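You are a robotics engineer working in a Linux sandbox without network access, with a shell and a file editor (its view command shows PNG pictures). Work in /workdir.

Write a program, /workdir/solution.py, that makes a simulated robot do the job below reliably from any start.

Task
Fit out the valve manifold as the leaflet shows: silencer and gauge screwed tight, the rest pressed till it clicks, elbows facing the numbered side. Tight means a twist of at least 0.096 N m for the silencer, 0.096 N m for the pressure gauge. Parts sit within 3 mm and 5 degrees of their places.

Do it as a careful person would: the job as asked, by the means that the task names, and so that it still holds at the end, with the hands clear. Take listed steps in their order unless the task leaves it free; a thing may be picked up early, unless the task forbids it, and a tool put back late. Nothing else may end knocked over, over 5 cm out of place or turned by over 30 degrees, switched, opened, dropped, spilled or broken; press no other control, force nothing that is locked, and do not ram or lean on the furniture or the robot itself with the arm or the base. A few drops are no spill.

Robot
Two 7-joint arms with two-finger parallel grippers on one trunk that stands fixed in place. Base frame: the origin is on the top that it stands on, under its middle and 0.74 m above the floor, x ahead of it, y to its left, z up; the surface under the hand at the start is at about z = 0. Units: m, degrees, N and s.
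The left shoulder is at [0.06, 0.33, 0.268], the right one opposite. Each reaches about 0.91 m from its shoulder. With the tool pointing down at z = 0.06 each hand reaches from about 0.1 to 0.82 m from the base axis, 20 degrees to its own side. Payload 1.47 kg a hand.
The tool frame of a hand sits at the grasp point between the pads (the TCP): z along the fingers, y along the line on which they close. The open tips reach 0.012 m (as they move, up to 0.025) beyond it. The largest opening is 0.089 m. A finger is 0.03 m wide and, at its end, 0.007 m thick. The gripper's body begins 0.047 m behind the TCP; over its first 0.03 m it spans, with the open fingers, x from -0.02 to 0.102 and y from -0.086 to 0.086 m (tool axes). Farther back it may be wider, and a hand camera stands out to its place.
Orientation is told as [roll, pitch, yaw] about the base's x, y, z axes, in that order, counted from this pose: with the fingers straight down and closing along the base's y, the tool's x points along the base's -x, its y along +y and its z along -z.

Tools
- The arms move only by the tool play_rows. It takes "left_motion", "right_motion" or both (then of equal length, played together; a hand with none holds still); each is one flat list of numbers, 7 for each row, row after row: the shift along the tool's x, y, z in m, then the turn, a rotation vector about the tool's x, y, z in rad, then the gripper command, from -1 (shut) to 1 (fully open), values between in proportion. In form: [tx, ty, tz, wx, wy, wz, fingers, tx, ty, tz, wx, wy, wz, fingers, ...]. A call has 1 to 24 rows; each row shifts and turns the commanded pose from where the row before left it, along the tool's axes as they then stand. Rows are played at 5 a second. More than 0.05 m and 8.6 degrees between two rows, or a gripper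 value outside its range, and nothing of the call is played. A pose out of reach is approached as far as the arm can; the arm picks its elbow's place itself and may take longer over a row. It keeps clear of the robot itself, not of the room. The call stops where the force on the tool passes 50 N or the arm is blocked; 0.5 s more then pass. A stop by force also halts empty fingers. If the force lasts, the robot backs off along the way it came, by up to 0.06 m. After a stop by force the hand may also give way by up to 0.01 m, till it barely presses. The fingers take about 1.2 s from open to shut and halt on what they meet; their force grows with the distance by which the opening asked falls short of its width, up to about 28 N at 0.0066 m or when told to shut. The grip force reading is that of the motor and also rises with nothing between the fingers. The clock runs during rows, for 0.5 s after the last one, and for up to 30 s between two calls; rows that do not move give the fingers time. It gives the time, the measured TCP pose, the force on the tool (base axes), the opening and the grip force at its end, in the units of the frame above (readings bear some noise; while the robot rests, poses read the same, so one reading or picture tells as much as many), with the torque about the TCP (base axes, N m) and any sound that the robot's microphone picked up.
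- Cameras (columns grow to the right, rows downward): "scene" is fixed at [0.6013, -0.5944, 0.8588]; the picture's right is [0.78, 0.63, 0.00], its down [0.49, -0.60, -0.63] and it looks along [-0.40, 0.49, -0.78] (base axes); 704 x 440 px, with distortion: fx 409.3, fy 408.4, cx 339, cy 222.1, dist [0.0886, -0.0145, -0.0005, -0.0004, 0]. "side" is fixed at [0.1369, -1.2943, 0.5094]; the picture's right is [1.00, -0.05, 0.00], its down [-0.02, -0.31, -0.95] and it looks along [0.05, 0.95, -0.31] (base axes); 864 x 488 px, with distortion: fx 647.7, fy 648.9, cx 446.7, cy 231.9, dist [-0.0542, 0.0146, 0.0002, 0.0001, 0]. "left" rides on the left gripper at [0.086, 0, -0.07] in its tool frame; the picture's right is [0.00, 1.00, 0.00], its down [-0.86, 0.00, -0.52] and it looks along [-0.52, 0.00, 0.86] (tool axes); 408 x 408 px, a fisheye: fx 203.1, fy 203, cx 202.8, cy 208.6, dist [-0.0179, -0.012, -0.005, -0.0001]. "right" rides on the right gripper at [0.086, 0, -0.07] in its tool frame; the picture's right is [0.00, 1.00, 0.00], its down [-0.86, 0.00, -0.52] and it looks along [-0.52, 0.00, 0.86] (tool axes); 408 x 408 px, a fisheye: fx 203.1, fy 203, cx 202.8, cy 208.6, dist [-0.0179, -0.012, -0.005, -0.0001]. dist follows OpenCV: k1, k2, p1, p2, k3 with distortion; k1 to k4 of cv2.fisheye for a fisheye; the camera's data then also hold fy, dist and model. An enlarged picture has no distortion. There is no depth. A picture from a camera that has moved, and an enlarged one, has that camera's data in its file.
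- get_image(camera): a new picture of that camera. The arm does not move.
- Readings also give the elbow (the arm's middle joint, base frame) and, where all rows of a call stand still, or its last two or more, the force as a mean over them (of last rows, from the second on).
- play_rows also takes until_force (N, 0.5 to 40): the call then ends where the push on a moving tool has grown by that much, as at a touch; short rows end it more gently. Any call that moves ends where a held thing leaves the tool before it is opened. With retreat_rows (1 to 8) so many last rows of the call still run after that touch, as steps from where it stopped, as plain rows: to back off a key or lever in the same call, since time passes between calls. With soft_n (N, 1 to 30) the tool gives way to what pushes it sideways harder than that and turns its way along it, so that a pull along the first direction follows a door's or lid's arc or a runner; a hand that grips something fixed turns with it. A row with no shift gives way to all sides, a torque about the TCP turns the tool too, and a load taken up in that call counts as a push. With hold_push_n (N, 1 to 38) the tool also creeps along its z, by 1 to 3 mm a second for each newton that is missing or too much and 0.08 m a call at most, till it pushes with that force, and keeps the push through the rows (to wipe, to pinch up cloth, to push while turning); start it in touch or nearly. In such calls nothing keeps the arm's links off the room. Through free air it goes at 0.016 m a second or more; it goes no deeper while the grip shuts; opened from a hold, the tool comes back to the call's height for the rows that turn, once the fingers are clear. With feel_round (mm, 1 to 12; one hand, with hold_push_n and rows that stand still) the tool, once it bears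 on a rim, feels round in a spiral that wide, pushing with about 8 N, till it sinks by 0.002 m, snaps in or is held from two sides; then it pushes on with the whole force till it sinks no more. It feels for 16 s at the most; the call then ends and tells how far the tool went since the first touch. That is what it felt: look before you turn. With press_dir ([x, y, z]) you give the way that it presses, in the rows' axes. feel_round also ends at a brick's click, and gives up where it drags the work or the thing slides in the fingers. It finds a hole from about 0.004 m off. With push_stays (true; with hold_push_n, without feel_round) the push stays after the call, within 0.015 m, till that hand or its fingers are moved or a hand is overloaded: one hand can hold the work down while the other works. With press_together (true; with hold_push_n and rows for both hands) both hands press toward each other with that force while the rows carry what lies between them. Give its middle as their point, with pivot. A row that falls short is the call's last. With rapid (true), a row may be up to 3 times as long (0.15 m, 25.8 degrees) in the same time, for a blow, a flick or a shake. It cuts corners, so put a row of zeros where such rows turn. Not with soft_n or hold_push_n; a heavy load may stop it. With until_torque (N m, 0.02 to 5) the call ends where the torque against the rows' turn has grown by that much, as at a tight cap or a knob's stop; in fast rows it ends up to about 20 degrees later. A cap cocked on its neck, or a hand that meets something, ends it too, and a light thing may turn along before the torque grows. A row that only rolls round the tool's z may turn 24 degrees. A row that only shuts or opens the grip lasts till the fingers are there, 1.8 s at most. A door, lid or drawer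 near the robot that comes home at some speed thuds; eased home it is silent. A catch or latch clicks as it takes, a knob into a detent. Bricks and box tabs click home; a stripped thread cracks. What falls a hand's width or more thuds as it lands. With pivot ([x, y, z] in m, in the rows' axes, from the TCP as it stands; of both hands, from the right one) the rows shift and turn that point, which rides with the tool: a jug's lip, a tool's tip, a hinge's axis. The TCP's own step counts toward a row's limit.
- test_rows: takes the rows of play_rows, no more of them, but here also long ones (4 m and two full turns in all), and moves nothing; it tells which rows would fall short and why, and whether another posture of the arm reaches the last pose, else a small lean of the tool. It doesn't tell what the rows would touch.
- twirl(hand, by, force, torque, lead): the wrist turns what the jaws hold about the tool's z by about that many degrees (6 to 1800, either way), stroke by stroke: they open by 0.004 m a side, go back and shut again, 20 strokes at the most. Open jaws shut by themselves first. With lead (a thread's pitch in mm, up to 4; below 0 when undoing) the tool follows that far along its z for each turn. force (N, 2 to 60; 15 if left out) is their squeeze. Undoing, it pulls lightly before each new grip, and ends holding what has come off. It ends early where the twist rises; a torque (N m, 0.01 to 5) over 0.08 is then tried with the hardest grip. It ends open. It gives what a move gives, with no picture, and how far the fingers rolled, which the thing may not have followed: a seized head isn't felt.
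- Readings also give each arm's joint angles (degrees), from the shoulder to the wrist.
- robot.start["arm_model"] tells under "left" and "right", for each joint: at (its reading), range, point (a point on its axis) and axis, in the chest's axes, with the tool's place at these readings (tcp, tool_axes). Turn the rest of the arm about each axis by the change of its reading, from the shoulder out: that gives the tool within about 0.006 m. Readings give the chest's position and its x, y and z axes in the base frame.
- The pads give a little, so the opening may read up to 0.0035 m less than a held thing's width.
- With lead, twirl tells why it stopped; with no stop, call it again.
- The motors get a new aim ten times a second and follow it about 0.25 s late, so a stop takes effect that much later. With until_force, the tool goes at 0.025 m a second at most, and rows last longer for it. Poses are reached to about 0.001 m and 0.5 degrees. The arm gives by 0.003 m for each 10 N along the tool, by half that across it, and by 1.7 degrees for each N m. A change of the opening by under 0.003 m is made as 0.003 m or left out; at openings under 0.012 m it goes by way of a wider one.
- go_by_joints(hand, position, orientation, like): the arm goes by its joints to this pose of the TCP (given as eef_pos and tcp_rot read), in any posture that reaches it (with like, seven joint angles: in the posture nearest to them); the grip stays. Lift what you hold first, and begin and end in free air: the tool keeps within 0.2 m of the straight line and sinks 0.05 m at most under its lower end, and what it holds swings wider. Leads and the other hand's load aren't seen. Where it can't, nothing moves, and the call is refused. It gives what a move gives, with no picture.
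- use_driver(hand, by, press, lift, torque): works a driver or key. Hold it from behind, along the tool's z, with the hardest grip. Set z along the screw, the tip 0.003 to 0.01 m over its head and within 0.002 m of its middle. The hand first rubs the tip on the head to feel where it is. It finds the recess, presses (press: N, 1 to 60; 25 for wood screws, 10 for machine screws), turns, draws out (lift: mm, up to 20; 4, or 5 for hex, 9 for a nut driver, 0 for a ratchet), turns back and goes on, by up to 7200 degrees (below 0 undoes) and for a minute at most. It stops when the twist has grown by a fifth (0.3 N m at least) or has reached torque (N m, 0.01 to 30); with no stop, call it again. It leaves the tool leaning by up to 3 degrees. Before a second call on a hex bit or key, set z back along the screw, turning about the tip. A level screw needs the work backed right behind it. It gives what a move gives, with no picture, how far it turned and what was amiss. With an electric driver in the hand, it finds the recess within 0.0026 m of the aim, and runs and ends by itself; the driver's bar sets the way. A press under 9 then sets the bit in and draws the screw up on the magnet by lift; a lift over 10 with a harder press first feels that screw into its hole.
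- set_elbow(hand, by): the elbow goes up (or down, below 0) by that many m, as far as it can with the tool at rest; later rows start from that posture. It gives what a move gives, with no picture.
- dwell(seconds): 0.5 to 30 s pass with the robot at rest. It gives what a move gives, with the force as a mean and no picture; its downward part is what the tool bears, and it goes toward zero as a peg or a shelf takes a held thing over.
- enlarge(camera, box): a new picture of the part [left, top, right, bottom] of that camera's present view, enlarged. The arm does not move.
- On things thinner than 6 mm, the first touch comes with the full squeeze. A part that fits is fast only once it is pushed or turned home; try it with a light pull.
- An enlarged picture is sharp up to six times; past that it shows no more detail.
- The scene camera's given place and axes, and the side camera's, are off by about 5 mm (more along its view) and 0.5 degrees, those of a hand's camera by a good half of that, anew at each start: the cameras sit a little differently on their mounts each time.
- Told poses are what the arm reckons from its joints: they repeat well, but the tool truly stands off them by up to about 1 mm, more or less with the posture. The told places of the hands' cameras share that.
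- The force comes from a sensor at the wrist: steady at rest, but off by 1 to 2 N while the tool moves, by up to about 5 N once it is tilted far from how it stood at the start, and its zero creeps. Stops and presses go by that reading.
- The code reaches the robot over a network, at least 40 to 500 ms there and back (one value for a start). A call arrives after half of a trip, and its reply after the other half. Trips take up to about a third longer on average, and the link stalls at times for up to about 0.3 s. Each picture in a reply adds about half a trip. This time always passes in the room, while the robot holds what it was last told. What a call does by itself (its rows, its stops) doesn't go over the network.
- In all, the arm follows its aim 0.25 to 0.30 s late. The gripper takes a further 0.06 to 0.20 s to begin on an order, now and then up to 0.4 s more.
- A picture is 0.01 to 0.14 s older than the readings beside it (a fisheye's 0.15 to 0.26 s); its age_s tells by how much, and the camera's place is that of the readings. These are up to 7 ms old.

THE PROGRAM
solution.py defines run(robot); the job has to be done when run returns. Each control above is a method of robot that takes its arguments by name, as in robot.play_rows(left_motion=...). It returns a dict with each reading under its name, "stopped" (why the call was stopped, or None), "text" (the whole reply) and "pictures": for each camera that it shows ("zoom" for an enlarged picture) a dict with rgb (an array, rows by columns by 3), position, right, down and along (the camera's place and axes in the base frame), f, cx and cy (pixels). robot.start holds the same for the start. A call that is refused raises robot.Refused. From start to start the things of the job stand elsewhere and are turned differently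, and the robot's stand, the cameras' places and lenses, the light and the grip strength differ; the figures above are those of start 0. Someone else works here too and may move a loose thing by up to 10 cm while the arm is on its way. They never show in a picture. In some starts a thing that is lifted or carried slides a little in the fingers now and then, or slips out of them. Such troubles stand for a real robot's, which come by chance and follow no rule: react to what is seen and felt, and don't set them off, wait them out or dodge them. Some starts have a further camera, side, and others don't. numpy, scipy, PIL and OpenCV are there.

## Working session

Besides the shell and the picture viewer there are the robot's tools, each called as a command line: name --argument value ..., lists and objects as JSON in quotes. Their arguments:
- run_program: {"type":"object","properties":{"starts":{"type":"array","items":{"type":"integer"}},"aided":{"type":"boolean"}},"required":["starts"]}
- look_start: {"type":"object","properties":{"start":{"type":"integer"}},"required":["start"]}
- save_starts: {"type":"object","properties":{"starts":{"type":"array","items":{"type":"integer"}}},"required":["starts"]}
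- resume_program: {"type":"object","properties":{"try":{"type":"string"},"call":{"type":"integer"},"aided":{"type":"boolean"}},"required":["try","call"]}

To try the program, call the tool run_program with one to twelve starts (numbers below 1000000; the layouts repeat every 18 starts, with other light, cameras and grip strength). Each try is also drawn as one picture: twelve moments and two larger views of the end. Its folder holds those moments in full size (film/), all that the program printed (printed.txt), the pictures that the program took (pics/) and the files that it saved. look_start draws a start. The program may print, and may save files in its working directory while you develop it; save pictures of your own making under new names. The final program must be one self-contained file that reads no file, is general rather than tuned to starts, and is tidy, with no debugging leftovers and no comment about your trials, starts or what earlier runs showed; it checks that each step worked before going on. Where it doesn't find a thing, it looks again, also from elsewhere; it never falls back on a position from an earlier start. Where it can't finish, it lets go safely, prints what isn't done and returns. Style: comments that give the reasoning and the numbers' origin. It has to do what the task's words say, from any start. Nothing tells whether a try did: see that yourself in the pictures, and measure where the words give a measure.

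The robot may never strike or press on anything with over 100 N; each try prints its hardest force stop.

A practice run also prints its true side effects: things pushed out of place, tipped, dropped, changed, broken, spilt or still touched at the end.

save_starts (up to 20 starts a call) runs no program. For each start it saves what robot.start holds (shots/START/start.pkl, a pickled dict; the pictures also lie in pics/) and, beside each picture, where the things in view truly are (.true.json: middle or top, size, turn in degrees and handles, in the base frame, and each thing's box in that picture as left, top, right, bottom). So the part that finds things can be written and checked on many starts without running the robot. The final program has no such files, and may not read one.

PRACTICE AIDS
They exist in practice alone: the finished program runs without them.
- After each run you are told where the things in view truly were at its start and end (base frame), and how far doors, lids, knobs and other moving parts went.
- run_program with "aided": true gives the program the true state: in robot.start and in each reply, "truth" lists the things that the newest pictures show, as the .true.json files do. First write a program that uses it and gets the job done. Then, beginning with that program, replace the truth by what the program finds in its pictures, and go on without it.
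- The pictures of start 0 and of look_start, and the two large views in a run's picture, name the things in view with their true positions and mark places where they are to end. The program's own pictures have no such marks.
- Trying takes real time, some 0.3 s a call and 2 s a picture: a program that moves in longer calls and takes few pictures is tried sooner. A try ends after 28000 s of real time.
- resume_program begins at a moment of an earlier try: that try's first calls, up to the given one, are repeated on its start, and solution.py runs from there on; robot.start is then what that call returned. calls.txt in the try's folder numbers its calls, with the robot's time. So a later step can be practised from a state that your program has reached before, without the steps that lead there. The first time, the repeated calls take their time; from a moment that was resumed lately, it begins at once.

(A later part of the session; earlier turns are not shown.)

```bash
cd /workdir/dev; cat p9_job.py
```

```text
# ---------------------------------------------------------------- the job

class Fitter:
    """Does the leaflet's steps. One arm moves at a time, while the other waits or holds still."""

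    def __init__(self, robot):
        self.body = Body(robot)
        self.bench = Bench([arm.shoulder for arm in self.body.arms.values()])
        self.planner = Planner(self.body.arms, self.bench)
        self.load = dict.fromkeys(HANDS)  # the part in each hand, with its pose in the tool's frame
        self.surveys = 0

    # ---- moving

    def check(self, hand, stopped=None):
        """Raise if the last motion was stopped or the fingers have lost their part."""
        load = self.load[hand]
        if load and self.body.width(hand) < self.body.asked[hand] + 2 * MM:
            self.load[hand] = None
            raise Trouble(f"the {load.kind.name} is no longer in the {hand} hand")
        if stopped:
            raise Trouble(f"the {hand} arm was stopped: {stopped}")

    def move(self, hand, T, within=1.0, step=0.048):
        """Go straight to T, and correct what friction in the joints leaves over (mm)."""
        for _ in range(3):
            if np.linalg.norm(self.body.tool(hand)[:3, 3] - T[:3, 3]) < within * MM \
                    and angle(inv(T) @ self.body.tool(hand)) < within:
                return
            self.check(hand, self.body.line(hand, T, step))
        if np.linalg.norm(self.body.tool(hand)[:3, 3] - T[:3, 3]) > (within + 2) * MM:
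            self.planner.barred[hand].append(T)
            raise Trouble(f"the {hand} hand does not get to {T[:3, 3].round(2)}")

    def travel(self, hand, T, within):
        body = self.body
        path = self.planner.route(hand, body.tool(hand), body.joints(hand)[6], T,
                                  max(body.width(hand), body.asked[hand]), self.load[hand])
        self.check(hand, body.follow({hand: path}))
        self.move(hand, T, within)

    def parked(self, hand):
        return np.linalg.norm(self.body.tool(hand)[:3, 3] - PARKED[hand][:3, 3]) < 0.03

    def park(self, hand, tucked=False):
        """Wait in the elbow-up posture; tucked, with the shoulder's wide housing turned to the back."""
        body = self.body
        if not self.parked(hand):
            body.asked[hand] = WIDEST
            self.travel(hand, PARKED[hand], within=10)
        like = body.arms[hand].joints(PARKED[hand])
        if tucked:  # with the upper arm upright, the first and the third joint turn about one line
            like[[0, 2]] = -170, like[0] + 170
        if abs(body.joints(hand)[0] - like[0]) > 20:
            position, orientation = PARKING[hand]
            body.call("go_by_joints", hand=hand, position=position, orientation=orientation, like=like.tolist())

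    def go(self, hand, T, within=3.0):
        """Travel to T, with the other arm out of the way unless it holds a part out."""
        body, other = self.body, OTHER[hand]
        if not self.load[other]:
            near = np.linalg.norm((T[:3, 3] - body.arms[other].shoulder)[:2]) < 0.28
            self.park(other, tucked=near or body.joints(other)[0] < -140)
        if body.joints(hand)[0] < -140:
            self.park(hand)
        self.travel(hand, T, within)

    # ---- looking

    def survey(self):
        """Look over the whole table, each time from other places, and enter all the loose parts."""
        body, bench = self.body, self.bench
        x, views = (0.29, 0.35, 0.25)[self.surveys % 3], []
        for hand in HANDS:
            body.asked[hand] = WIDEST
            for y in (-0.02, 0.21, 0.44, 0.67):  # the camera rides 0.086 m nearer to the middle
                self.go(hand, pose(PARKED[hand][:3, :3], (x, SIDE[hand] * y, 0.3)), within=10)
                views.append(body.picture(hand))
            if not self.surveys:
                body.eyes[hand].learn_mat([view.data["rgb"] for view in views[-4:]])
                body.eyes[hand].calibrate(body.picture(hand, (95, 140, 311, 356)), body.width(hand))
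        self.surveys += 1
        charts = [Chart(view, WIDEST) for view in views]
        if bench.manifold is None:
            bench.manifold = find_manifold(charts)
            if bench.manifold is None:
                raise Trouble("the manifold is not to be seen")
            lay_out(bench, charts)
        bench.loose = []
        for chart in charts:
            find_parts(chart, bench)

    def look(self, thing, plan):
        """Look at a part from close by, with the hand that is to take it, and enter what is there.

        Returns that hand, and the part as now seen or None.
        """
        body, bench = self.body, self.bench
        hand, T = self.planner.lookout(thing, plan)
        body.asked[hand] = WIDEST
        self.go(hand, T)
        chart = Chart(body.close_up(hand, thing.middle + 0.055 * CORNERS @ T[:3, :3].T), WIDEST)
        bench.loose = [other for other in bench.loose if other is not thing and not chart.shows(other)]
        find_parts(chart, bench)
        seen = [other for other in bench.loose if other.kind is thing.kind and chart.shows(other)]
        return hand, min(seen, key=lambda other: np.linalg.norm(other.middle - thing.middle), default=None)

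    # ---- handling

    def feel_down(self, hand, T, force=4):
        """Go the last 25 mm to T slowly enough to stop at a touch. Returns how much is left."""
        self.move(hand, T @ shift(z=-0.025), within=0.7)
        touched = self.body.line(hand, T, step=0.003, until_force=force)
        self.check(hand)
        left = apply(inv(self.body.tool(hand)), T[:3, 3])[2]
        if left > 2 * MM and not touched:
            self.planner.barred[hand].append(T)
        return left

    def close(self, hand, kind, grasp):
        """Squeeze fully: the fingers are asked for 10 mm less than the part's width."""
        self.body.grip(hand, max(grasp.width - 10 * MM, 0))
        self.load[hand] = Thing(kind, inv(grasp.tool))
        self.check(hand)

    def release(self, hand, opening):
        self.load[hand] = None
        self.body.grip(hand, opening)
        self.move(hand, self.body.tool(hand) @ shift(z=-BACK), within=5)

    def reach_for(self, plan):
        hand, thing, T = plan.hand, plan.thing, plan.thing.pose @ plan.grasp.tool
        self.body.asked[hand] = plan.opening
        self.go(hand, T @ shift(z=-BACK))
        if self.feel_down(hand, T) > 2 * MM:
            raise Trouble(f"the fingers met something on their way to the {thing.kind.name}")
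        self.bench.loose.remove(thing)

    def pick(self, plan):
        self.close(plan.hand, plan.thing.kind, plan.grasp)
        self.move(plan.hand, self.body.tool(plan.hand) @ shift(z=-BACK), within=5, step=0.02)

    def shove(self, plan):
        self.body.line(plan.hand, plan.aside.pose @ plan.grasp.tool, step=0.005, until_force=8)
        self.move(plan.hand, self.body.tool(plan.hand) @ shift(z=-BACK), within=5)
        self.bench.enter(plan.aside)

    def put_aside(self, plan):
        hand, T = plan.hand, plan.aside.pose @ plan.grasp.tool
        self.go(hand, moved(T, BACK * Z))
        self.feel_down(hand, T, force=3)
        self.release(hand, plan.opening)
        self.bench.enter(plan.aside)

    def lay_down(self, hand):
        """Leave what a hand holds on the mat, to be picked up afresh."""
        body = self.body
        T = self.planner.laying(hand, self.load[hand], body.width(hand), body.tool(hand)[:3, 3])
        self.go(hand, moved(T, BACK * Z))
        self.feel_down(hand, T, force=3)
        self.release(hand, body.width(hand) + 12 * MM)

    def hand_over(self, giver, taker):
        body, load = self.body, self.load[giver]
        kind, grasp = load.kind, taking(load.kind)
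        self.go(giver, self.planner.meeting(giver, load.pose @ grasp.tool), within=1)
        part = body.tool(giver) @ load.pose
        body.asked[taker] = WIDEST
        self.go(taker, part @ grasp.tool @ shift(z=-BACK), within=1)
        # The giver's pads centre the part along its x; between them it may have slid and swung.
        view = body.close_up(taker, apply(part, kind.middle + 1.6 * (kind.points - kind.middle)))
        pinch = part @ shift(z=max(kind.give[0], 8 * MM))
        seen, share = refit_swung(kind.solids, part, pinch, X, view, (0.7, 3, 2, 6, 0.5, 0.5),
                                  [(hand_outline(body.width(giver)), body.tool(giver))])
        _, across, up = apply(inv(pinch) @ seen @ inv(part), pinch[:3, 3]) * (share > 0.4)
        part = part @ shift(0, across, up)
        # Fingers that come 15 mm wide on either side set a swung part straight as they close.
        body.grip(taker, min(grasp.width + 30 * MM, 0.056))
        if self.feel_down(taker, part @ shift(z=max(-up - MM, 0)) @ grasp.tool) > 4 * MM:
            raise Trouble(f"the {taker} hand met something on its way to the {kind.name}")
        self.check(giver)
        self.close(taker, kind, grasp)
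        self.load[taker].pose[2, 3] = (inv(body.tool(taker)) @ part)[2, 3]
        self.release(giver, WIDEST)
        self.park(giver)

    # ---- fitting

    def aim(self, hand, place):
        """From one picture of both, where the part's place truly is and how it sits in the fingers."""
        body, bench, load, tool = self.body, self.bench, self.load[hand], self.body.tool(hand)
        near = apply(place, load.kind.middle * (1, 1, 0)) + 0.04 * CORNERS
        view = body.close_up(hand, np.vstack([near, apply(tool, load.points)]))
        fingers = (hand_solids(body.width(hand))[:6], tool)
        part, share = refit_swung(load.kind.solids, tool @ load.pose, tool @ shift(z=0.015), Y, view,
                                  (2, 0.5, 1, 0.5, 1.5, 0.5), [fingers])
        if share < 0.35 or part[2, 2] < math.cos(math.radians(20)):
            raise Trouble(f"the {load.kind.name} sits askew in the fingers")
        load.pose = inv(tool) @ part
        manifold, share = refit(MANIFOLD[1:] + PEGS, bench.manifold, place, [view],
                                (2, 2, 0.3, 0.1, 0.1, 0.5), (12, 8, 4, 2),
                                [fingers, (load.kind.solids, part)] + bench.standing()[1:])
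        return manifold @ inv(bench.manifold) @ place if share > 0.3 else place

    def push(self, hand, force, **options):
        """Push straight down with that force for some two seconds."""
        tool = self.body.tool(hand)
        self.body.follow({hand: [tool] * 12}, hold_push_n=force, press_dir=(-tool[2, :3]).tolist(), **options)
        self.check(hand)

    def set_in(self, hand):
        """Bring the held part into its hole or onto its pegs. Returns its pose when home.

        Once in, a push fit stands 1.3 mm short of home and a thread 4 mm; on a rim, 7.5 mm or more.
        """
        body, load = self.body, self.load[hand]
        kind = load.kind
        grasp = Grasp(inv(load.pose) @ shift(z=tips(body.width(hand))), body.width(hand))
        planned = self.planner.fitting(hand, kind, grasp, self.bench.heights())
        if planned is None:
            raise Trouble(f"the place of the {kind.name} is not free")
        rim = self.bench.fixed.at(apply(planned, kind.skin[kind.skin[:, 2] < MM] * 1.5)).max() - planned[2, 3]
        self.go(hand, moved(planned, (rim + 0.02) * Z) @ inv(load.pose), within=1)
        for _ in range(3):
            place = self.aim(hand, planned)
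            self.move(hand, moved(place, (rim + 0.002) * Z) @ inv(load.pose), within=0.5)
            for force, options in ((8, {}), (10, {"feel_round": 4})):
                self.push(hand, force, **options)
                if (body.tool(hand) @ load.pose - place)[2, 3] < (6 if kind.thread else 4.5) * MM:
                    return place
            self.move(hand, moved(body.tool(hand), 0.02 * Z))
        raise Trouble(f"the {kind.name} does not go into its place")

    def press_home(self, hand, place):
        """Press harder and harder until the part clicks. Returns whether it did."""
        body, kind = self.body, self.load[hand].kind
        for force in (18, 24, 30):
            if "snap" not in body.heard:
                self.push(hand, force)
        if "snap" not in body.heard and not self.stands(hand, kind, place):
            raise Trouble(f"the {kind.name} slid in the fingers and is not in its place")
        self.release(hand, body.width(hand) + 12 * MM)
        for force in (30, 38):  # what slides in the grip takes more from the shut fingertips
            if "snap" not in body.heard:
                body.grip(hand, 0)
                above = body.tool(hand)
                body.line(hand, above @ shift(z=BACK), step=0.003, until_force=4)
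                self.push(hand, force)
                self.move(hand, above, within=5)
        return "snap" in body.heard

    def screw_home(self, hand, place):
        """Turn the part in until the twist is half as much again as the 0.096 N m that count as tight.

        Returns whether it got so. The thread has three turns of 1.3 mm.
        """
        body, kind, width = self.body, self.load[hand].kind, self.body.width(hand)
        # The part stands in its hole by itself, while the tool's axis is set on the thread's.
        body.grip(hand, width + 8 * MM)
        self.load[hand], tool = None, body.tool(hand)
        self.move(hand, frame(-Z, tool[:3, 0], (*place[:2, 3], tool[2, 3])), within=0.5)
        rolled, tight = 0, False
        for _ in range(8):
            if body.joints(hand)[3] > 172:  # this near to its own foot, the arm needs its elbow swung aside
                body.call("set_elbow", hand=hand, by=-0.1)
            reply = body.call("twirl", hand=hand, by=1260, force=25, torque=0.15, lead=1.3)
            rolled += reply["fingers rolled"]
            tight = "torque asked for" in str(reply["stopped"])
            if tight and rolled < 360:  # bound within the first turn: it is crossed, so undo it
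                body.call("twirl", hand=hand, by=-rolled - 90, force=25, lead=-1.3)
                rolled, tight = 0, False
            elif tight:
                break
            elif rolled > 1800:  # it should be home by now; a light pull tells whether the thread has taken
                self.close(hand, kind, Grasp(inv(place) @ body.tool(hand) @ shift(z=tips(width)), width))
                if not body.line(hand, moved(body.tool(hand), 6 * MM * Z), step=0.002, until_force=6):
                    raise Trouble(f"the thread of the {kind.name} has not taken")
                self.load[hand] = None
        self.release(hand, width + 12 * MM)
        return tight

    def stands(self, hand, kind, place):
        """Whether the picture shows the part upright in its place, no more than 4 mm short of home."""
        body = self.body
        view = body.close_up(hand, apply(place, kind.middle + 1.6 * (kind.points - kind.middle)))
        seen, share = refit(kind.solids, place, place, [view], (0.5, 0.5, 3, 1, 1, 1), (16, 10, 6, 3, 2),
                            [(hand_solids(body.width(hand))[:6], body.tool(hand))] + self.bench.standing()[1:])
        return share > 0.35 and (seen - place)[2, 3] < 4 * MM

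    def insert(self, hand):
        kind, self.body.heard = self.load[hand].kind, ""
        place = self.set_in(hand)
        if not (self.screw_home if kind.thread else self.press_home)(hand, place):
            raise Stuck(f"the {kind.name} is in its place but does not {'get tight' if kind.thread else 'click'}")
        self.bench.fitted.append(Thing(kind, place))

    # ---- the steps

    def choose(self, kind):
        """A plan for a part of that kind, made after a close look by the hand that is to act.

        A part that has fallen on the manifold comes first, since it is in the way of the others.
        """
        hand, seen, looked = None, None, []
        for looks in range(8):
            things = sorted((thing for thing in self.bench.loose if thing.kind is kind),
                            key=lambda thing: (thing is not seen, thing.middle[2] < MANIFOLD_TOP, -thing.score))
            plan = next(filter(None, map(self.planner.plan, things)), None)
            if plan and plan.thing is seen and (plan.hand == hand or looks > 1):
                return plan
            thing = plan.thing if plan else next((thing for thing in things if thing not in looked), None)
            if thing is None:
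                break
            hand, seen = self.look(thing, plan)
            if seen is None and thing.score > 0.3:  # a poorer sight may have been a shadow
                raise Trouble(f"the {thing.kind.name} is not where it was")
            looked.append(seen)
        raise Trouble(f"no {kind.name} is found that a hand can take")

    def step(self, kind):
        """One go at a step: it ends with the part fitted, or shifted to where it can be taken."""
        plan = self.choose(kind)
        self.reach_for(plan)
        if not plan.opening:
            return self.shove(plan)
        self.pick(plan)
        if plan.aside:
            return self.put_aside(plan)
        if plan.fitter != plan.hand:
            self.hand_over(plan.hand, plan.fitter)
        return self.insert(plan.fitter)

    def clear(self):
        """Empty the hands that are at work and take them away, an empty one first."""
        body = self.body
        for hand in sorted(HANDS, key=lambda hand: (self.parked(hand), self.load[hand] is not None)):
            if body.tool(hand)[2, 3] < 0.1:
                if not self.load[hand]:
                    body.grip(hand, body.width(hand) + 8 * MM)
                self.check(hand, body.line(hand, body.tool(hand) @ shift(z=-BACK)))
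            if self.load[hand]:
                self.lay_down(hand)
            self.park(hand)

    def work(self):
        """The steps in their order. After any trouble the hands are cleared and the table is surveyed anew."""
        fitted, goes, surveyed = self.bench.fitted, [0] * len(STEPS), False
        while len(fitted) < len(STEPS) and goes[len(fitted)] < 16:
            kind, _, where = STEPS[len(fitted)]
            goes[len(fitted)] += 1
            try:
                if not surveyed:
                    self.clear()
                    self.survey()
                    surveyed = True
                self.step(kind)
            except Trouble as trouble:
                print(f"{kind.name} {where}: {trouble}")
                surveyed = False
                if isinstance(trouble, Stuck):
                    break
        try:
            self.clear()
        except Trouble as trouble:
            print(f"The hands are not clear: {trouble}")
        undone = [f"{kind.name} {where}" for kind, _, where in STEPS[len(fitted):]]
        print("Not done: " + ", ".join(undone) if undone else "All parts are fitted.")


def run(robot):
    Fitter(robot).work()
```

```bash
cd /workdir/dev; cat p8_plan.py
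```

```text
# ---------------------------------------------------------------- plans

CORNERS = np.array([(-1, -1, 0), (-1, 1, 0), (1, -1, 0), (1, 1, 0)])
BACK = 0.06  # a grasp begins and ends this far back along the fingers
# An arm with nothing to do waits high over its own end of the table, with its upper arm upright.
PARKING = {hand: ([0.335, 0.735 * side, 0.3], [0, 0, 90 * side]) for hand, side in SIDE.items()}
PARKED = {hand: tool_pose(*PARKING[hand]) for hand in HANDS}


class Grasp:
    """The tool's pose in a part's frame, from that of the fingertips, and the part's width there."""

    def __init__(self, fingertips, width):
        self.tool, self.width = fingertips @ shift(z=-tips(width)), width


def taking(kind, spin=0):
    """The grasp that fits a part: from above, with the camera behind it unless spun."""
    x, z, width = kind.take
    return Grasp(frame(-Z, X, (x, 0, z)) @ turn(Z, spin), width)


def giving(thing):
    """The grasp on a part that lies on its side which leaves its top to the other hand."""
    z, width = thing.kind.give
    depth = min((thing.kind.points @ thing.down).max() - 1.5 * MM, 8.5 * MM)
    return Grasp(frame(thing.down, -Z, thing.down * depth + Z * z), width)


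def loose_grasps(thing):
    """Any grasps good enough to shift a part, the best first.

    Good ones meet the part on two opposite patches that do not lie at the edge of the pads.
    """
    skin, found = apply(thing.pose, thing.kind.skin), []
    along = thing.pose[:3, :3] @ (X if abs(thing.pose[2, 0]) < 0.5 else Y)
    for spin, lean, lift in itertools.product(range(0, 360, 15), (0, 15, -15, 30, -30, 45), (1.5, 6.5)):
        R = frame(-Z, along) @ turn(Z, spin) @ turn(Y, lean)
        rise = skin[:, 2].min() + (lift + 16 * math.sin(math.radians(abs(lean)))) * MM
        R[:3, 3] = thing.middle + R[:3, 2] * (rise - thing.middle[2]) / R[2, 2]
        points = apply(inv(R), skin) / MM
        for offset in (0, 7, -7, 14, -14, 21, -21):
            aside = offset * turn(Y, -lean)[:3, 0]  # along the table
            x, y, z = (points - aside).T
            sure, maybe = (np.abs(x) < 13) & (z < -2), (np.abs(x) < 18) & (z < 1.5)
            if sure.sum() < 10 or not 6 < np.ptp(y[maybe]) < 76:
                continue
            low, high = y[maybe].min(), y[maybe].max()
            patches = [np.c_[x, z][maybe & (np.abs(y - face) < 0.5)] for face in (low, high)]
            overlap = np.minimum(*[p.max(0) for p in patches]) - np.maximum(*[p.min(0) for p in patches])
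            doubt = high - low - np.ptp(y[sure])
            if overlap.min() > -1.5 and doubt < 0.7:  # a part that widens past the pads would be squeezed out
                cost = doubt + abs(offset) / 10 + abs(lean) / 15 + lift / 5 - min(overlap.max(), 10) / 5
                tip = inv(thing.pose) @ R @ pose(p=(aside + Y * (low + high) / 2) * MM)
                found.append((cost, Grasp(tip, (high - low) * MM)))
    return [grasp for _, grasp in sorted(found, key=lambda f: f[0])]


def nearest_hands(thing):
    return sorted(HANDS, key=lambda hand: -SIDE[hand] * thing.middle[1])


class Plan:
    """Which hand picks a part and how; then it is fitted by `fitter`, or put down as `aside`.

    With an opening of 0 the part is not picked, but pushed there.
    """

    def __init__(self, thing, hand, grasp, opening, fitter=None, aside=None):
        self.thing, self.hand, self.grasp, self.opening = thing, hand, grasp, opening
        self.fitter, self.aside = fitter, aside


class Planner:
    """Chooses grasps and ways that keep clear of all that is known to stand on the bench."""

    def __init__(self, arms, bench):
        self.arms, self.bench = arms, bench
        trunk = np.linspace((-0.02, 0, 0.3), (-0.02, 0, 0.6), 7)
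        self.others = {hand: np.vstack([trunk, arms[other].spine(arms[other].joints(PARKED[other]))])
                       for hand, other in OTHER.items()}
        self.barred = {hand: [] for hand in HANDS}  # poses that the arm has turned out not to reach

    def reaches(self, hand, T, opening=WIDEST, folded=False):
        """Whether the joints allow the pose, and the controller will find it clear of the robot itself.

        That takes 0.13 m (two links' radii) from the trunk and the other arm, and room for the knuckles.
        """
        arm, others = self.arms[hand], self.others[hand]
        q = arm.joints(T)
        wrist, knuckles = apply(T, (0, 0, -0.2)), apply(T, np.outer((1, -1), Y) * (0.079 + 0.4 * opening) - 0.045 * Z)
        return q is not None and arm.allows(q, folded) and cdist(arm.spine(q), others).min() > 0.13 \
            and cdist(knuckles[:, :2], [self.arms[OTHER[hand]].shoulder[:2]]).min() > 0.06 \
            and all(np.linalg.norm(wrist - apply(bad, (0, 0, -0.2))) > 0.02 for bad in self.barred[hand])

    def opening(self, hands, T, width, heights):
        """The first of these hands that can come to T along its fingers, and its opening; or None."""
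        for play, margin in ((12, 4), (9, 2), (6, 1)):
            opening = min(width + play * MM, WIDEST)
            cloud = hand_cloud(round(opening / MM), margin)
            if all(heights.fits(T @ shift(z=-back), cloud) for back in (0, 0.01, 0.03, BACK)):
                return next(((hand, opening) for hand in hands
                             if all(self.reaches(hand, T @ shift(z=-back), opening) for back in (0, BACK))), None)
        return None

    def fitting(self, hand, kind, grasp, heights):
        """The part's pose at its seat, spun if it is round, where this hand can bring it there; or None."""
        cloud = hand_cloud(round(grasp.width / MM) + 10, 2)
        spun = math.degrees(math.atan2(grasp.tool[1, 0], grasp.tool[0, 0]))
        for spin in np.array([0, 45, -45]) - spun if kind.round else (0,):
            place = self.bench.seat(kind) @ turn(Z, spin)
            T = place @ grasp.tool
            if heights.fits(T, cloud) and all(self.reaches(hand, moved(T, Z * up), grasp.width, kind.thread)
                                              for up in (0, BACK)):
                return place
        return None

    def direct(self, thing, heights):
        """A plan that gets the part from where it lies to its seat in one go, or None."""
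        kind = thing.kind
        hands = nearest_hands(thing)
        if thing.pose[2, 2] > 0.5:
            spins = sorted(range(0, 360, 30 if kind.round else 180),
                           key=lambda spin: -taking(kind, spin).tool[:3, 0] @ thing.pose[2, :3].round(1))
            for spin, hand in itertools.product(spins, hands):
                grasp = taking(kind, spin)
                way = self.opening([hand], thing.pose @ grasp.tool, grasp.width, heights)
                if way and self.fitting(hand, kind, grasp, heights) is not None:
                    return Plan(thing, hand, grasp, way[1], fitter=hand)
        elif abs(thing.down[1]) == 1:
            grasp = giving(thing)
            givers = (hand for hand in hands
                      if self.fitting(OTHER[hand], kind, taking(kind), heights) is not None)
            way = self.opening(givers, thing.pose @ grasp.tool, grasp.width, heights)
            if way:
                return Plan(thing, way[0], grasp, way[1], fitter=OTHER[way[0]])
        return None

    def room(self, points, heights):
        """How far the bare mat stretches round each point. Close to the arms' columns it is of no use."""
        bare = (heights.z < MM) & self.bench.top
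        columns = cdist(points[:, :2], [arm.shoulder[:2] for arm in self.arms.values()]).min(1) - 0.085
        return np.minimum(cv2.distanceTransform(bare.astype(np.uint8), cv2.DIST_L2, 5)[heights.cells(points)] * MM,
                          columns)

    def spots(self, near, heights):
        """Free places on the mat, the nearest first; room counts up to 70 mm, half a hand."""
        grid = np.mgrid[0.12:0.5:0.02, -0.5:0.51:0.02, 0:1].reshape(3, -1).T
        room = self.room(grid, heights)
        order = np.argsort(np.linalg.norm(grid - near, axis=1) - 20 * np.minimum(room, 0.07))
        spots = []
        for spot in grid[order][room[order] > 0.042]:
            if all(np.linalg.norm(spot - other) > 0.09 for other in spots):
                spots.append(spot)
        return spots

    def detour(self, thing, heights):
        """A plan that lifts the part to a place from which it has a direct one, or None.

        A part that rests the wrong way is set down well past its balance, and drops on a better side.
        """
        kind, spots, grasps = thing.kind, self.spots(thing.middle, heights), loose_grasps(thing)

        @functools.lru_cache(maxsize=None)
        def serves(rest, k, yaw):  # even if the part lands 8 mm off
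            down = np.array(rest)
            return all(self.direct(Thing(kind, kind.resting(down, yaw, spots[k] + off), down), heights)
                       for off in 8 * MM * CORNERS)

        handy = [rest for rest in kind.rests if (rest[2] == -1 or abs(rest[1]) == 1) and rest @ thing.down > -0.1]
        for rest in sorted(handy, key=lambda rest: -rest @ thing.down):
            down = unit(rest + 0.3 * thing.down)
            level, bare = kind.resting(down, 0, np.array((0.5, 0, MM))), Heights()
            ways = ((grasp, self.opening(nearest_hands(thing), thing.pose @ grasp.tool, grasp.width, heights))
                    for grasp in grasps if grasp.tool[:3, 2] @ down > 0.5
                    and bare.fits(level @ grasp.tool, hand_cloud(round(grasp.width / MM) + 6, 1)))
            for grasp, (hand, opening) in itertools.islice(((g, way) for g, way in ways if way), 16):
                for k, yaw in itertools.product(range(len(spots)), range(0, 360, 45)):
                    aside = Thing(kind, kind.resting(down, yaw, spots[k]), rest)
                    if self.opening([hand], moved(aside.pose, Z * MM) @ grasp.tool, grasp.width, heights) \
                            and serves(tuple(rest), k, yaw):
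                        return Plan(thing, hand, grasp, opening, aside=aside)
        return None

    def shove(self, thing, heights):
        """A plan that pushes a part with shut fingers out of a corner, to where it has more room; or None."""
        ways = [far * turn(Z, heading)[:3, 0] for heading in range(0, 360, 15) for far in (0.03, 0.06, 0.09)]
        *room, now = np.minimum(self.room(thing.middle + np.array(ways + [0 * X]), heights), 0.05)
        points = thing.points
        tip = hand_cloud(0, 0)[hand_cloud(0, 0)[:, 2] > tips(0) - 0.01]
        for k in np.argsort(np.linalg.norm(ways, axis=1) / 10 - room):
            way, ahead = ways[k], unit(ways[k])
            core = np.linspace(thing.middle, thing.middle + way, 20)[:, None] + 6 * MM * CORNERS
            if room[k] < now + 4 * MM or not heights.fits(np.eye(4), core.reshape(-1, 3)):
                continue
            for across, lean, spin, lift in itertools.product((0, 8, -8), (0, -12, -22, 15, 30),
                                                              (90, -90, 0, 180, 45, -45, 135, -135), (2, 7)):
                T = frame(-Z, ahead) @ turn(Z, spin) @ turn(Y, lean)
                T = moved(T, thing.middle + across * MM * np.cross(Z, ahead) - apply(T, (0, 0, tips(0))))
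                fingers = apply(T, tip)
                T = moved(T, ahead * ((points @ ahead).min() - (fingers @ ahead).max() - 3 * MM)
                          + Z * (points[:, 2].min() - fingers[:, 2].min() + lift * MM))
                for hand in nearest_hands(thing):
                    if all(self.opening([hand], moved(T, way * part), 0, heights) for part in (0, 0.3, 0.6, 1)):
                        return Plan(thing, hand, Grasp(inv(thing.pose) @ T @ shift(z=tips(0)), 0), 0,
                                    aside=Thing(thing.kind, moved(thing.pose, way), thing.down))
        return None

    def plan(self, thing):
        """The next thing to do about a part, which may be to lift a neighbour out of its way; or None."""
        def any_plan(heights):
            return self.direct(thing, heights) or self.detour(thing, heights) or self.shove(thing, heights)

        bench = self.bench
        plan = any_plan(bench.heights(thing))
        for other in bench.loose:
            if plan is None and 0 < np.linalg.norm(other.middle - thing.middle) < 0.12 \
                    and any_plan(bench.heights(thing, other)):
                plan = self.detour(other, bench.heights(other))
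        return plan

    def laying(self, hand, load, width, near):
        """An upright pose in which the hand can leave its load on the mat."""
        heights = self.bench.heights()
        lowest = max(load.points[:, 2].max(), tips(width) + MM)
        for spot, yaw in itertools.product(self.spots(near, heights), (180, 90, -90, 0)):
            T = tool_pose(spot + lowest * Z, (0, 0, yaw))
            if self.opening([hand], T, width, heights):
                return T
        raise Trouble(f"there is no free place for the {load.kind.name}")

    def meeting(self, giver, taker_on_giver):
        """The giver's pose for a handover, where the hands meet at right angles, each leaning by 45 degrees.

        It is low and over open mat, so that a part which slips stays where it can be picked up.
        """
        heights, side = self.bench.heights(), SIDE[giver]
        sites = np.mgrid[0.3:0.47:0.04, -0.32:0.33:0.08, 0.09:0.16:0.03].reshape(3, -1).T
        cost = sites[:, 2] + 0.1 * np.abs(sites[:, 1]) - np.minimum(self.room(sites, self.bench.fixed), 0.12)
        for site in sites[np.argsort(cost)]:
            T = frame((0, -side, -1), np.array((0, side, -1)), site)
            poses = [(hand, P @ shift(z=-back)) for back in (0, BACK)
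                     for hand, P in ((giver, T), (OTHER[giver], T @ taker_on_giver))]
            if all(heights.fits(moved(P, -0.02 * Z), hand_cloud(round(WIDEST / MM), 12)) and self.reaches(hand, P)
                   for hand, P in poses):
                return T
        raise Trouble("there is no room for the hands to meet")

    def lookout(self, thing, plan):
        """A hand and an upright pose for a close look at a part, as like the planned grasp as can be."""
        heights, cloud = self.bench.heights(), hand_cloud(round(WIDEST / MM), 10)
        like = (thing.pose @ plan.grasp.tool)[:3, 0] if plan else X
        for hand, spin, (aside, up) in itertools.product(
                [plan.hand, OTHER[plan.hand]] if plan else nearest_hands(thing),
                (0, 30, -30, 60, -60, 90, -90, 135, -135, 180),
                ((0, 0.09), (0, 0.12), (0.06, 0.14), (0.1, 0.15), (-0.1, 0.1))):
            T = frame(-Z, like, thing.middle + up * Z) @ turn(Z, spin) @ shift(aside)
            if heights.fits(moved(T, -0.01 * Z), cloud) and self.reaches(hand, T):
                return hand, T
        raise Trouble(f"neither hand gets a close look at the {thing.kind.name}")

    def route(self, hand, start, roll, goal, width, load):
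        """Up, across and down: the lowest way with 15 mm to spare.

        It goes across by the joints, which takes the wrist's roll round the side that has no
        stop. Where that would brush something, the arm draws in or stretches on the way, or
        the way up and down slants toward the middle of its reach.
        """
        arm, heights = self.arms[hand], self.bench.heights()
        middle = np.array((0.33, 0.15 * SIDE[hand], 0))
        for margin, slant, level, drawn in itertools.product((12, 1), (0, 0.06, 0.12), (0, 0.13, 0.16, 0.2, 0.3),
                                                             (0, 15, -15, 30, 45)):
            cloud = np.vstack([hand_cloud(round(width / MM), margin)] + ([load.points[::4]] if load else []))
            ends = [moved(T, Z * max(level - T[2, 3], 0) + slant * unit((middle - T[:3, 3]) * (1, 1, 0)))
                    for T in (start, goal)]
            first, last = (arm.joints(T) for T in ends)
            if first is None or last is None:
                continue
            first[6] += 360 * round((roll - first[6]) / 360)
            across = []
            for part in np.linspace(0, 1, int(np.abs(last - first).max()) + 3)[1:-1]:
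                bend = np.array([0, -1, 0, 1, 0, 0, 0]) * drawn * math.sin(math.pi * part)
                across.append(arm.forward(first + (last - first) * part + bend)[0])
                across[-1][2, 3] = ends[0][2, 3] + (ends[1][2, 3] - ends[0][2, 3]) * part
            if all(heights.fits(moved(T, -0.015 * Z), cloud) for T in across):
                # A row that stands still at each corner keeps the arm from cutting it.
                return straight(start, ends[0]) + ends[:1] + paced(ends[:1] + across + ends[1:]) \
                    + ends[1:] + straight(ends[1], goal)
        raise Trouble(f"the {hand} hand has no free way to {goal[:3, 3].round(2)}")
```

```bash
cd /workdir/dev; cat p1_shape.py p3_eye.py p4_parts.py
```

```text
# ---------------------------------------------------------------- shapes

class Solid:
    """A convex piece of one colour. A mark is a flat patch printed on another piece."""

    def __init__(self, colour, points, mark=False):
        self.colour, self.mark = colour, mark
        self.points = np.array(points, float) * MM
        self.middle = self.points.mean(0)
        self.planes = np.unique(ConvexHull(self.points).equations.round(7), axis=0)

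    def crossing(self, origin, rays):
        """Where each ray origin + t * ray enters and leaves the piece (a miss: enter > leave)."""
        height = self.planes[:, :3] @ origin + self.planes[:, 3]
        slope = rays @ self.planes[:, :3].T
        t = -height / np.where(np.abs(slope) < 1e-12, 1e-12, slope)
        return np.where(slope <= -1e-12, t, -np.inf).max(1), np.where(slope > -1e-12, t, np.inf).min(1)

    def distance(self, points):
        """Distance to the farthest face: never more than the true one, negative inside."""
        return (points @ self.planes[:, :3].T + self.planes[:, 3]).max(1)


def box(colour, xs, ys, zs, mark=False):
    return Solid(colour, [(x, y, z) for x in xs for y in ys for z in zs], mark)


def lathe(colour, profile, at=(0, 0, 0), axis=Z, sides=20, mark=False):
    """A round piece from (height, diameter) pairs along an axis."""
    a = np.arange(sides) * 2 * np.pi / sides
    points = [(d / 2 * math.cos(t), d / 2 * math.sin(t), h) for h, d in profile for t in a]
    return Solid(colour, apply(frame(axis, Y if abs(axis[1]) < 0.5 else X, at), points), mark)


class Eye:
    """What is known of one hand's camera: its place on the tool and how it shows the mat."""

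    def __init__(self, picture, tool):
        axes = np.stack([picture[k] for k in ("right", "down", "along")], 1)
        self.mount = inv(tool) @ pose(Rotation.from_matrix(axes).as_matrix(), picture["position"])
        self.lens = {k: v for k, v in picture.items() if k != "rgb"}
        self.size = picture["rgb"].shape[0]
        self.learn_mat([picture["rgb"]])

    def learn_mat(self, pictures):
        """The mat is the greenest large area that the pictures show."""
        colours = np.vstack([cv2.blur(rgb.astype(np.float32), (5, 5))[:len(rgb) * 3 // 5:2, ::2].reshape(-1, 3)
                             for rgb in pictures])
        colours = colours[colours.sum(1) > 60]
        order = np.argsort(hue(colours).sum(1))
        self.mat = mat_among(colours, np.median(colours[order[len(order) // 20:len(order) // 5]], 0))

    def calibrate(self, view, width):
        """The camera sits some 3 mm and 0.3 degrees off its given place: the fingers show where."""
        outline, tries = hand_outline(width), []
        for guess in ((0, 0, 0), (0, 3, 0), (0, -3, 0), (2, 0, 3), (-2, 0, -3), (-2, 0, 3), (2, 0, -3)):
            first = moved(self.mount, np.array(guess) * MM)
            x, share = fit([(view, outline, lambda x: inv(twist(x) @ first), [])],
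                           [0.004] * 3 + [0.005] * 3, (14, 10, 6, 3, 2, 2))
            tries.append((share, twist(x) @ first))
        share, self.mount = max(tries, key=lambda t: t[0])
        return share


# ---------------------------------------------------------------- the gripper

WIDEST = 0.0888


def tips(width):
    """How far the fingertips reach beyond the TCP: they ride on links 55 mm long."""
    return math.sqrt(0.055 ** 2 - (width / 2 - 0.0089) ** 2) - 0.030


def hand_outline(width):
    """What a camera sees of a gripper: the pads, the fingers and the edge of its body."""
    def slab(side, half, inner, outer, end, radius):
        arc = [(half - radius + radius * math.cos(a), end - radius + radius * math.sin(a))
               for a in np.radians([0, 30, 60, 90])] + [(half, -37)]
        return Solid(DARK, [(s * x, side * (width / 2 / MM + y), tips(width) / MM + z)
                            for x, z in arc for s in (-1, 1) for y in (inner, outer)])

    return [slab(side, *size) for side in (-1, 1)
            for size in ((14.6, -0.2, 1.8, -0.95, 2.7), (16, 1.3, 6.2, 0, 3.9), (16, 1.3, 7.4, -9.2, 0.5))] \
        + [box(LIGHT, (5, 24.7), (-24, 24), (-76, -46.5))]


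def hand_boxes(width):
    """Boxes (mm, tool frame) that hold the fingers, and those that hold the rest of the hand."""
    w, t = width / 2 / MM, tips(width) / MM
    fingers = [((-16, 16), sorted((side * w, side * (w + thick))), (t - top, t - bottom))
               for side in (-1, 1) for thick, bottom, top in ((6.5, 0, 9), (13, 9, 25), (21, 25, 45))]
    links = 53 + 0.8 * w
    return fingers, [((-20, 20), (-links, links), (-77, t - 45)),
                     ((-28, 28), (-52, 52), (-77, -46)),
                     ((-38, 38), (-52, 52), (-150, -77)),
                     ((20, 102), (-22, 22), (-90, -54)),    # the camera on its stalk
                     ((-56, -30), (-25, 25), (-120, -78)),  # the connector
                     ((-48, 48), (-48, 48), (-280, -150))]  # the wrist


def hand_solids(width):
    return [box(DARK, *sides) for sides in sum(hand_boxes(width), [])]


@functools.lru_cache(maxsize=None)
def hand_cloud(millimetres, margin):
    """Points all over the hand at that opening, with the fingers widened by the margin (mm)."""
    def skin(sides, grow, spacing):
        axes = [np.linspace(a - g, b + g, int((b - a + 2 * g) / spacing) + 2) for (a, b), g in zip(sides, grow)]
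        grid = np.stack(np.meshgrid(*axes), -1).reshape(-1, 3)
        return grid[((grid == grid.min(0)) | (grid == grid.max(0))).sum(1) >= 1]

    fingers, rest = hand_boxes(millimetres * MM)
    return np.vstack([skin(sides, (margin, margin, 0), 5) for sides in fingers]
                     + [skin(sides, [margin + 3] * 3, 20) for sides in rest]) * MM


# ---------------------------------------------------------------- the parts

class Kind:
    """A sort of part. Its frame: z up and x toward the back as it is fitted, origin underneath.

    rests: the directions in that frame that can point down, the usual ones first.
    give: where along z the hand holds it that picks it off its side, and its width across x there.
    take: x and z of the fingertips of the hand that fits it, and its width across y there.
    """

    def __init__(self, name, solids, rests, give, take, round_=False, thread=False):
        self.name, self.solids, self.rests = name, solids, [unit(rest) for rest in rests]
        self.give, self.take = np.array(give) * MM, np.array(take) * MM
        self.round, self.thread = round_, thread
        self.points = np.vstack([solid.points for solid in solids])
        self.middle = (self.points.min(0) + self.points.max(0)) / 2
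        self.height = self.points[:, 2].max()
        # Its main colours, and a third of the least area (mm2) that these cover in any view.
        bulk = max(solids, key=lambda solid: ConvexHull(solid.points).volume)
        self.colours = [solid.colour for solid in solids if solid is bulk or solid.mark]
        self.least = np.prod(np.sort(np.ptp(bulk.points, axis=0) / MM)[:2]) / 3

    def skin(self):
        """Points all over its surface, about 2 mm apart."""
        points = [self.points]
        for solid in self.solids:
            for a, b, c in solid.points[ConvexHull(solid.points).simplices]:
                count = int(max(map(np.linalg.norm, (b - a, c - a, c - b))) / (2 * MM)) + 1
                points.append([a + ((b - a) * i + (c - a) * j) / count
                               for i in range(count + 1) for j in range(count + 1 - i)])
        points = np.vstack(points)
        return points[np.unique(np.rint(points / (1.5 * MM)), axis=0, return_index=True)[1]]

    def resting(self, down, yaw, at):
        """Its pose with that direction down and its middle over a point of the ground."""
        T = turn(Z, yaw) @ inv(frame(-down, X if abs(down[0]) < 0.9 else Z))
        return moved(T, at - apply(T, self.middle) * (1, 1, 0) + Z * (self.points @ down).max())


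def valve(name, colour):
    return Kind(name, [box(colour, (-36, 36), (-10, 10), (0, 28)), box(DARK, (9.2, 35.8), (-9.7, 9.7), (28, 46))],
                [Y, -Y, -Z, (-18, 0, 45), X, -X], give=(13, 72), take=(-12, 9, 20))


def block(xs, ys, top):
    return [box(STEEL, xs, ys, (-32, top)), box(LIGHT, xs, ys, (top, top + 0.01), mark=True)]


# All sizes are in mm, measured on close-ups from the hands' cameras.
BLUE_VALVE, RED_VALVE, GREEN_VALVE = valve("blue valve", BLUE), valve("red valve", RED), valve("green valve", GREEN)
PLATE = Kind("blanking plate",
             [box(DARK, (-36, 36), (-10, 10), (0, 18)), box(LIGHT, (24, 31.3), (-7.2, 7.2), (18, 18.1), mark=True)],
             [-Z, Y, -Y, Z], give=(6, 72), take=(-14, 7, 20))
ELBOW = Kind("elbow",
             [lathe(STEEL, [(0, 6.6), (0.7, 7.6), (16, 7.6)]), lathe(DARK, [(16, 13.5), (40, 13.5), (42, 9.6)]),
              lathe(DARK, [(0, 12.6), (18, 12.6)], (0, 0, 33.6), -X),
              lathe(BLUE, [(18, 14.1), (22, 14.1)], (0, 0, 33.6), -X)],
             [Y, -Y], give=(-2, 8), take=(-4, 19.5, 13.5))
STOPPER = Kind("stopper",
               [lathe(RED, [(0, 6.8), (0.6, 7.8), (16, 7.8)]),
                lathe(RED, [(16, 11.8), (17.5, 14.8), (32.5, 14.8), (34, 11.8)])],
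               [Y, Z], give=(-2, 8), take=(0, 19.5, 14.8), round_=True)
SILENCER = Kind("silencer",
                [lathe(BRASS, [(0, 11), (1, 12.4), (8, 12.4)]), lathe(BRASS, [(8, 19.4), (16.3, 19.4)], sides=6),
                 lathe(BRASS, [(16.3, 16), (30, 16), (43.8, 11.9)])],
                [Y, -Z, Z], give=(1, 18.5), take=(0, 20, 16), round_=True, thread=True)
GAUGE = Kind("gauge",
             [lathe(BRASS, [(0, 11), (1, 12.4), (8, 12.4)]), lathe(BRASS, [(8, 16), (19, 16)]),
              lathe(DARK, [(19, 39.6), (39.3, 39.6)], sides=32), lathe(LIGHT, [(39.3, 36), (39.4, 36)], mark=True)],
             [-Z, (0, 0.8, -0.6), Y, Z], give=(29, 40), take=(0, 22, 40), round_=True, thread=True)

# The manifold's frame lies in the middle of its top, with the numbered side toward -x.
MANIFOLD_TOP = 0.032
STATION = {number: 45 * (3 - number) for number in range(1, 6)}  # y, from the left to the right
MANIFOLD = block((-60, 60), (-175, 175), 0) \
    + [box(DARK, (-14.8, 54.8), (y - 9.4, y + 9.4), (0, 0.3), mark=True) for y in STATION.values()] \
    + [lathe(BRASS, [(0, 16), (7, 16)], (-45, y, 0)) for y in STATION.values()] \
    + [lathe(DARK, [(0, 13), (0.1, 13)], (0, y, 0), mark=True) for y in (-148, 148)]
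PEGS = [lathe(STEEL, [(0, across), (6, across), (8.3, across - 3)], (x, y, 0), mark=True)
        for y in STATION.values() for x, across in ((-2, 10), (42, 6))]
FLANGES = [box(DARK, (-56, 56), sorted((175 * side, 194 * side)), (-32, -26)) for side in (-1, 1)] \
    + [lathe(DARK, [(-26, 9), (-22, 9)], (x, 185 * side, 0)) for side in (-1, 1) for x in (-40, 40)]
HOLDER = block((-26.5, 85), (-433, -233), -10)  # the block bolted down beside it

# The leaflet's steps in their order, each with the part's place (mm) in the manifold's frame.
STEPS = [(kind, (20, STATION[number], 0), f"at station {number}") for kind, number in
         ((BLUE_VALVE, 1), (RED_VALVE, 2), (BLUE_VALVE, 3), (GREEN_VALVE, 5), (PLATE, 4))] \
    + [(kind, (-45, STATION[number], -9), f"in port {number}") for kind, number in
       ((ELBOW, 1), (ELBOW, 2), (ELBOW, 3), (ELBOW, 5), (STOPPER, 4))] \
    + [(SILENCER, (0, -148, -8), "in the right-hand hole"), (GAUGE, (0, 148, -8), "in the left-hand hole")]
```

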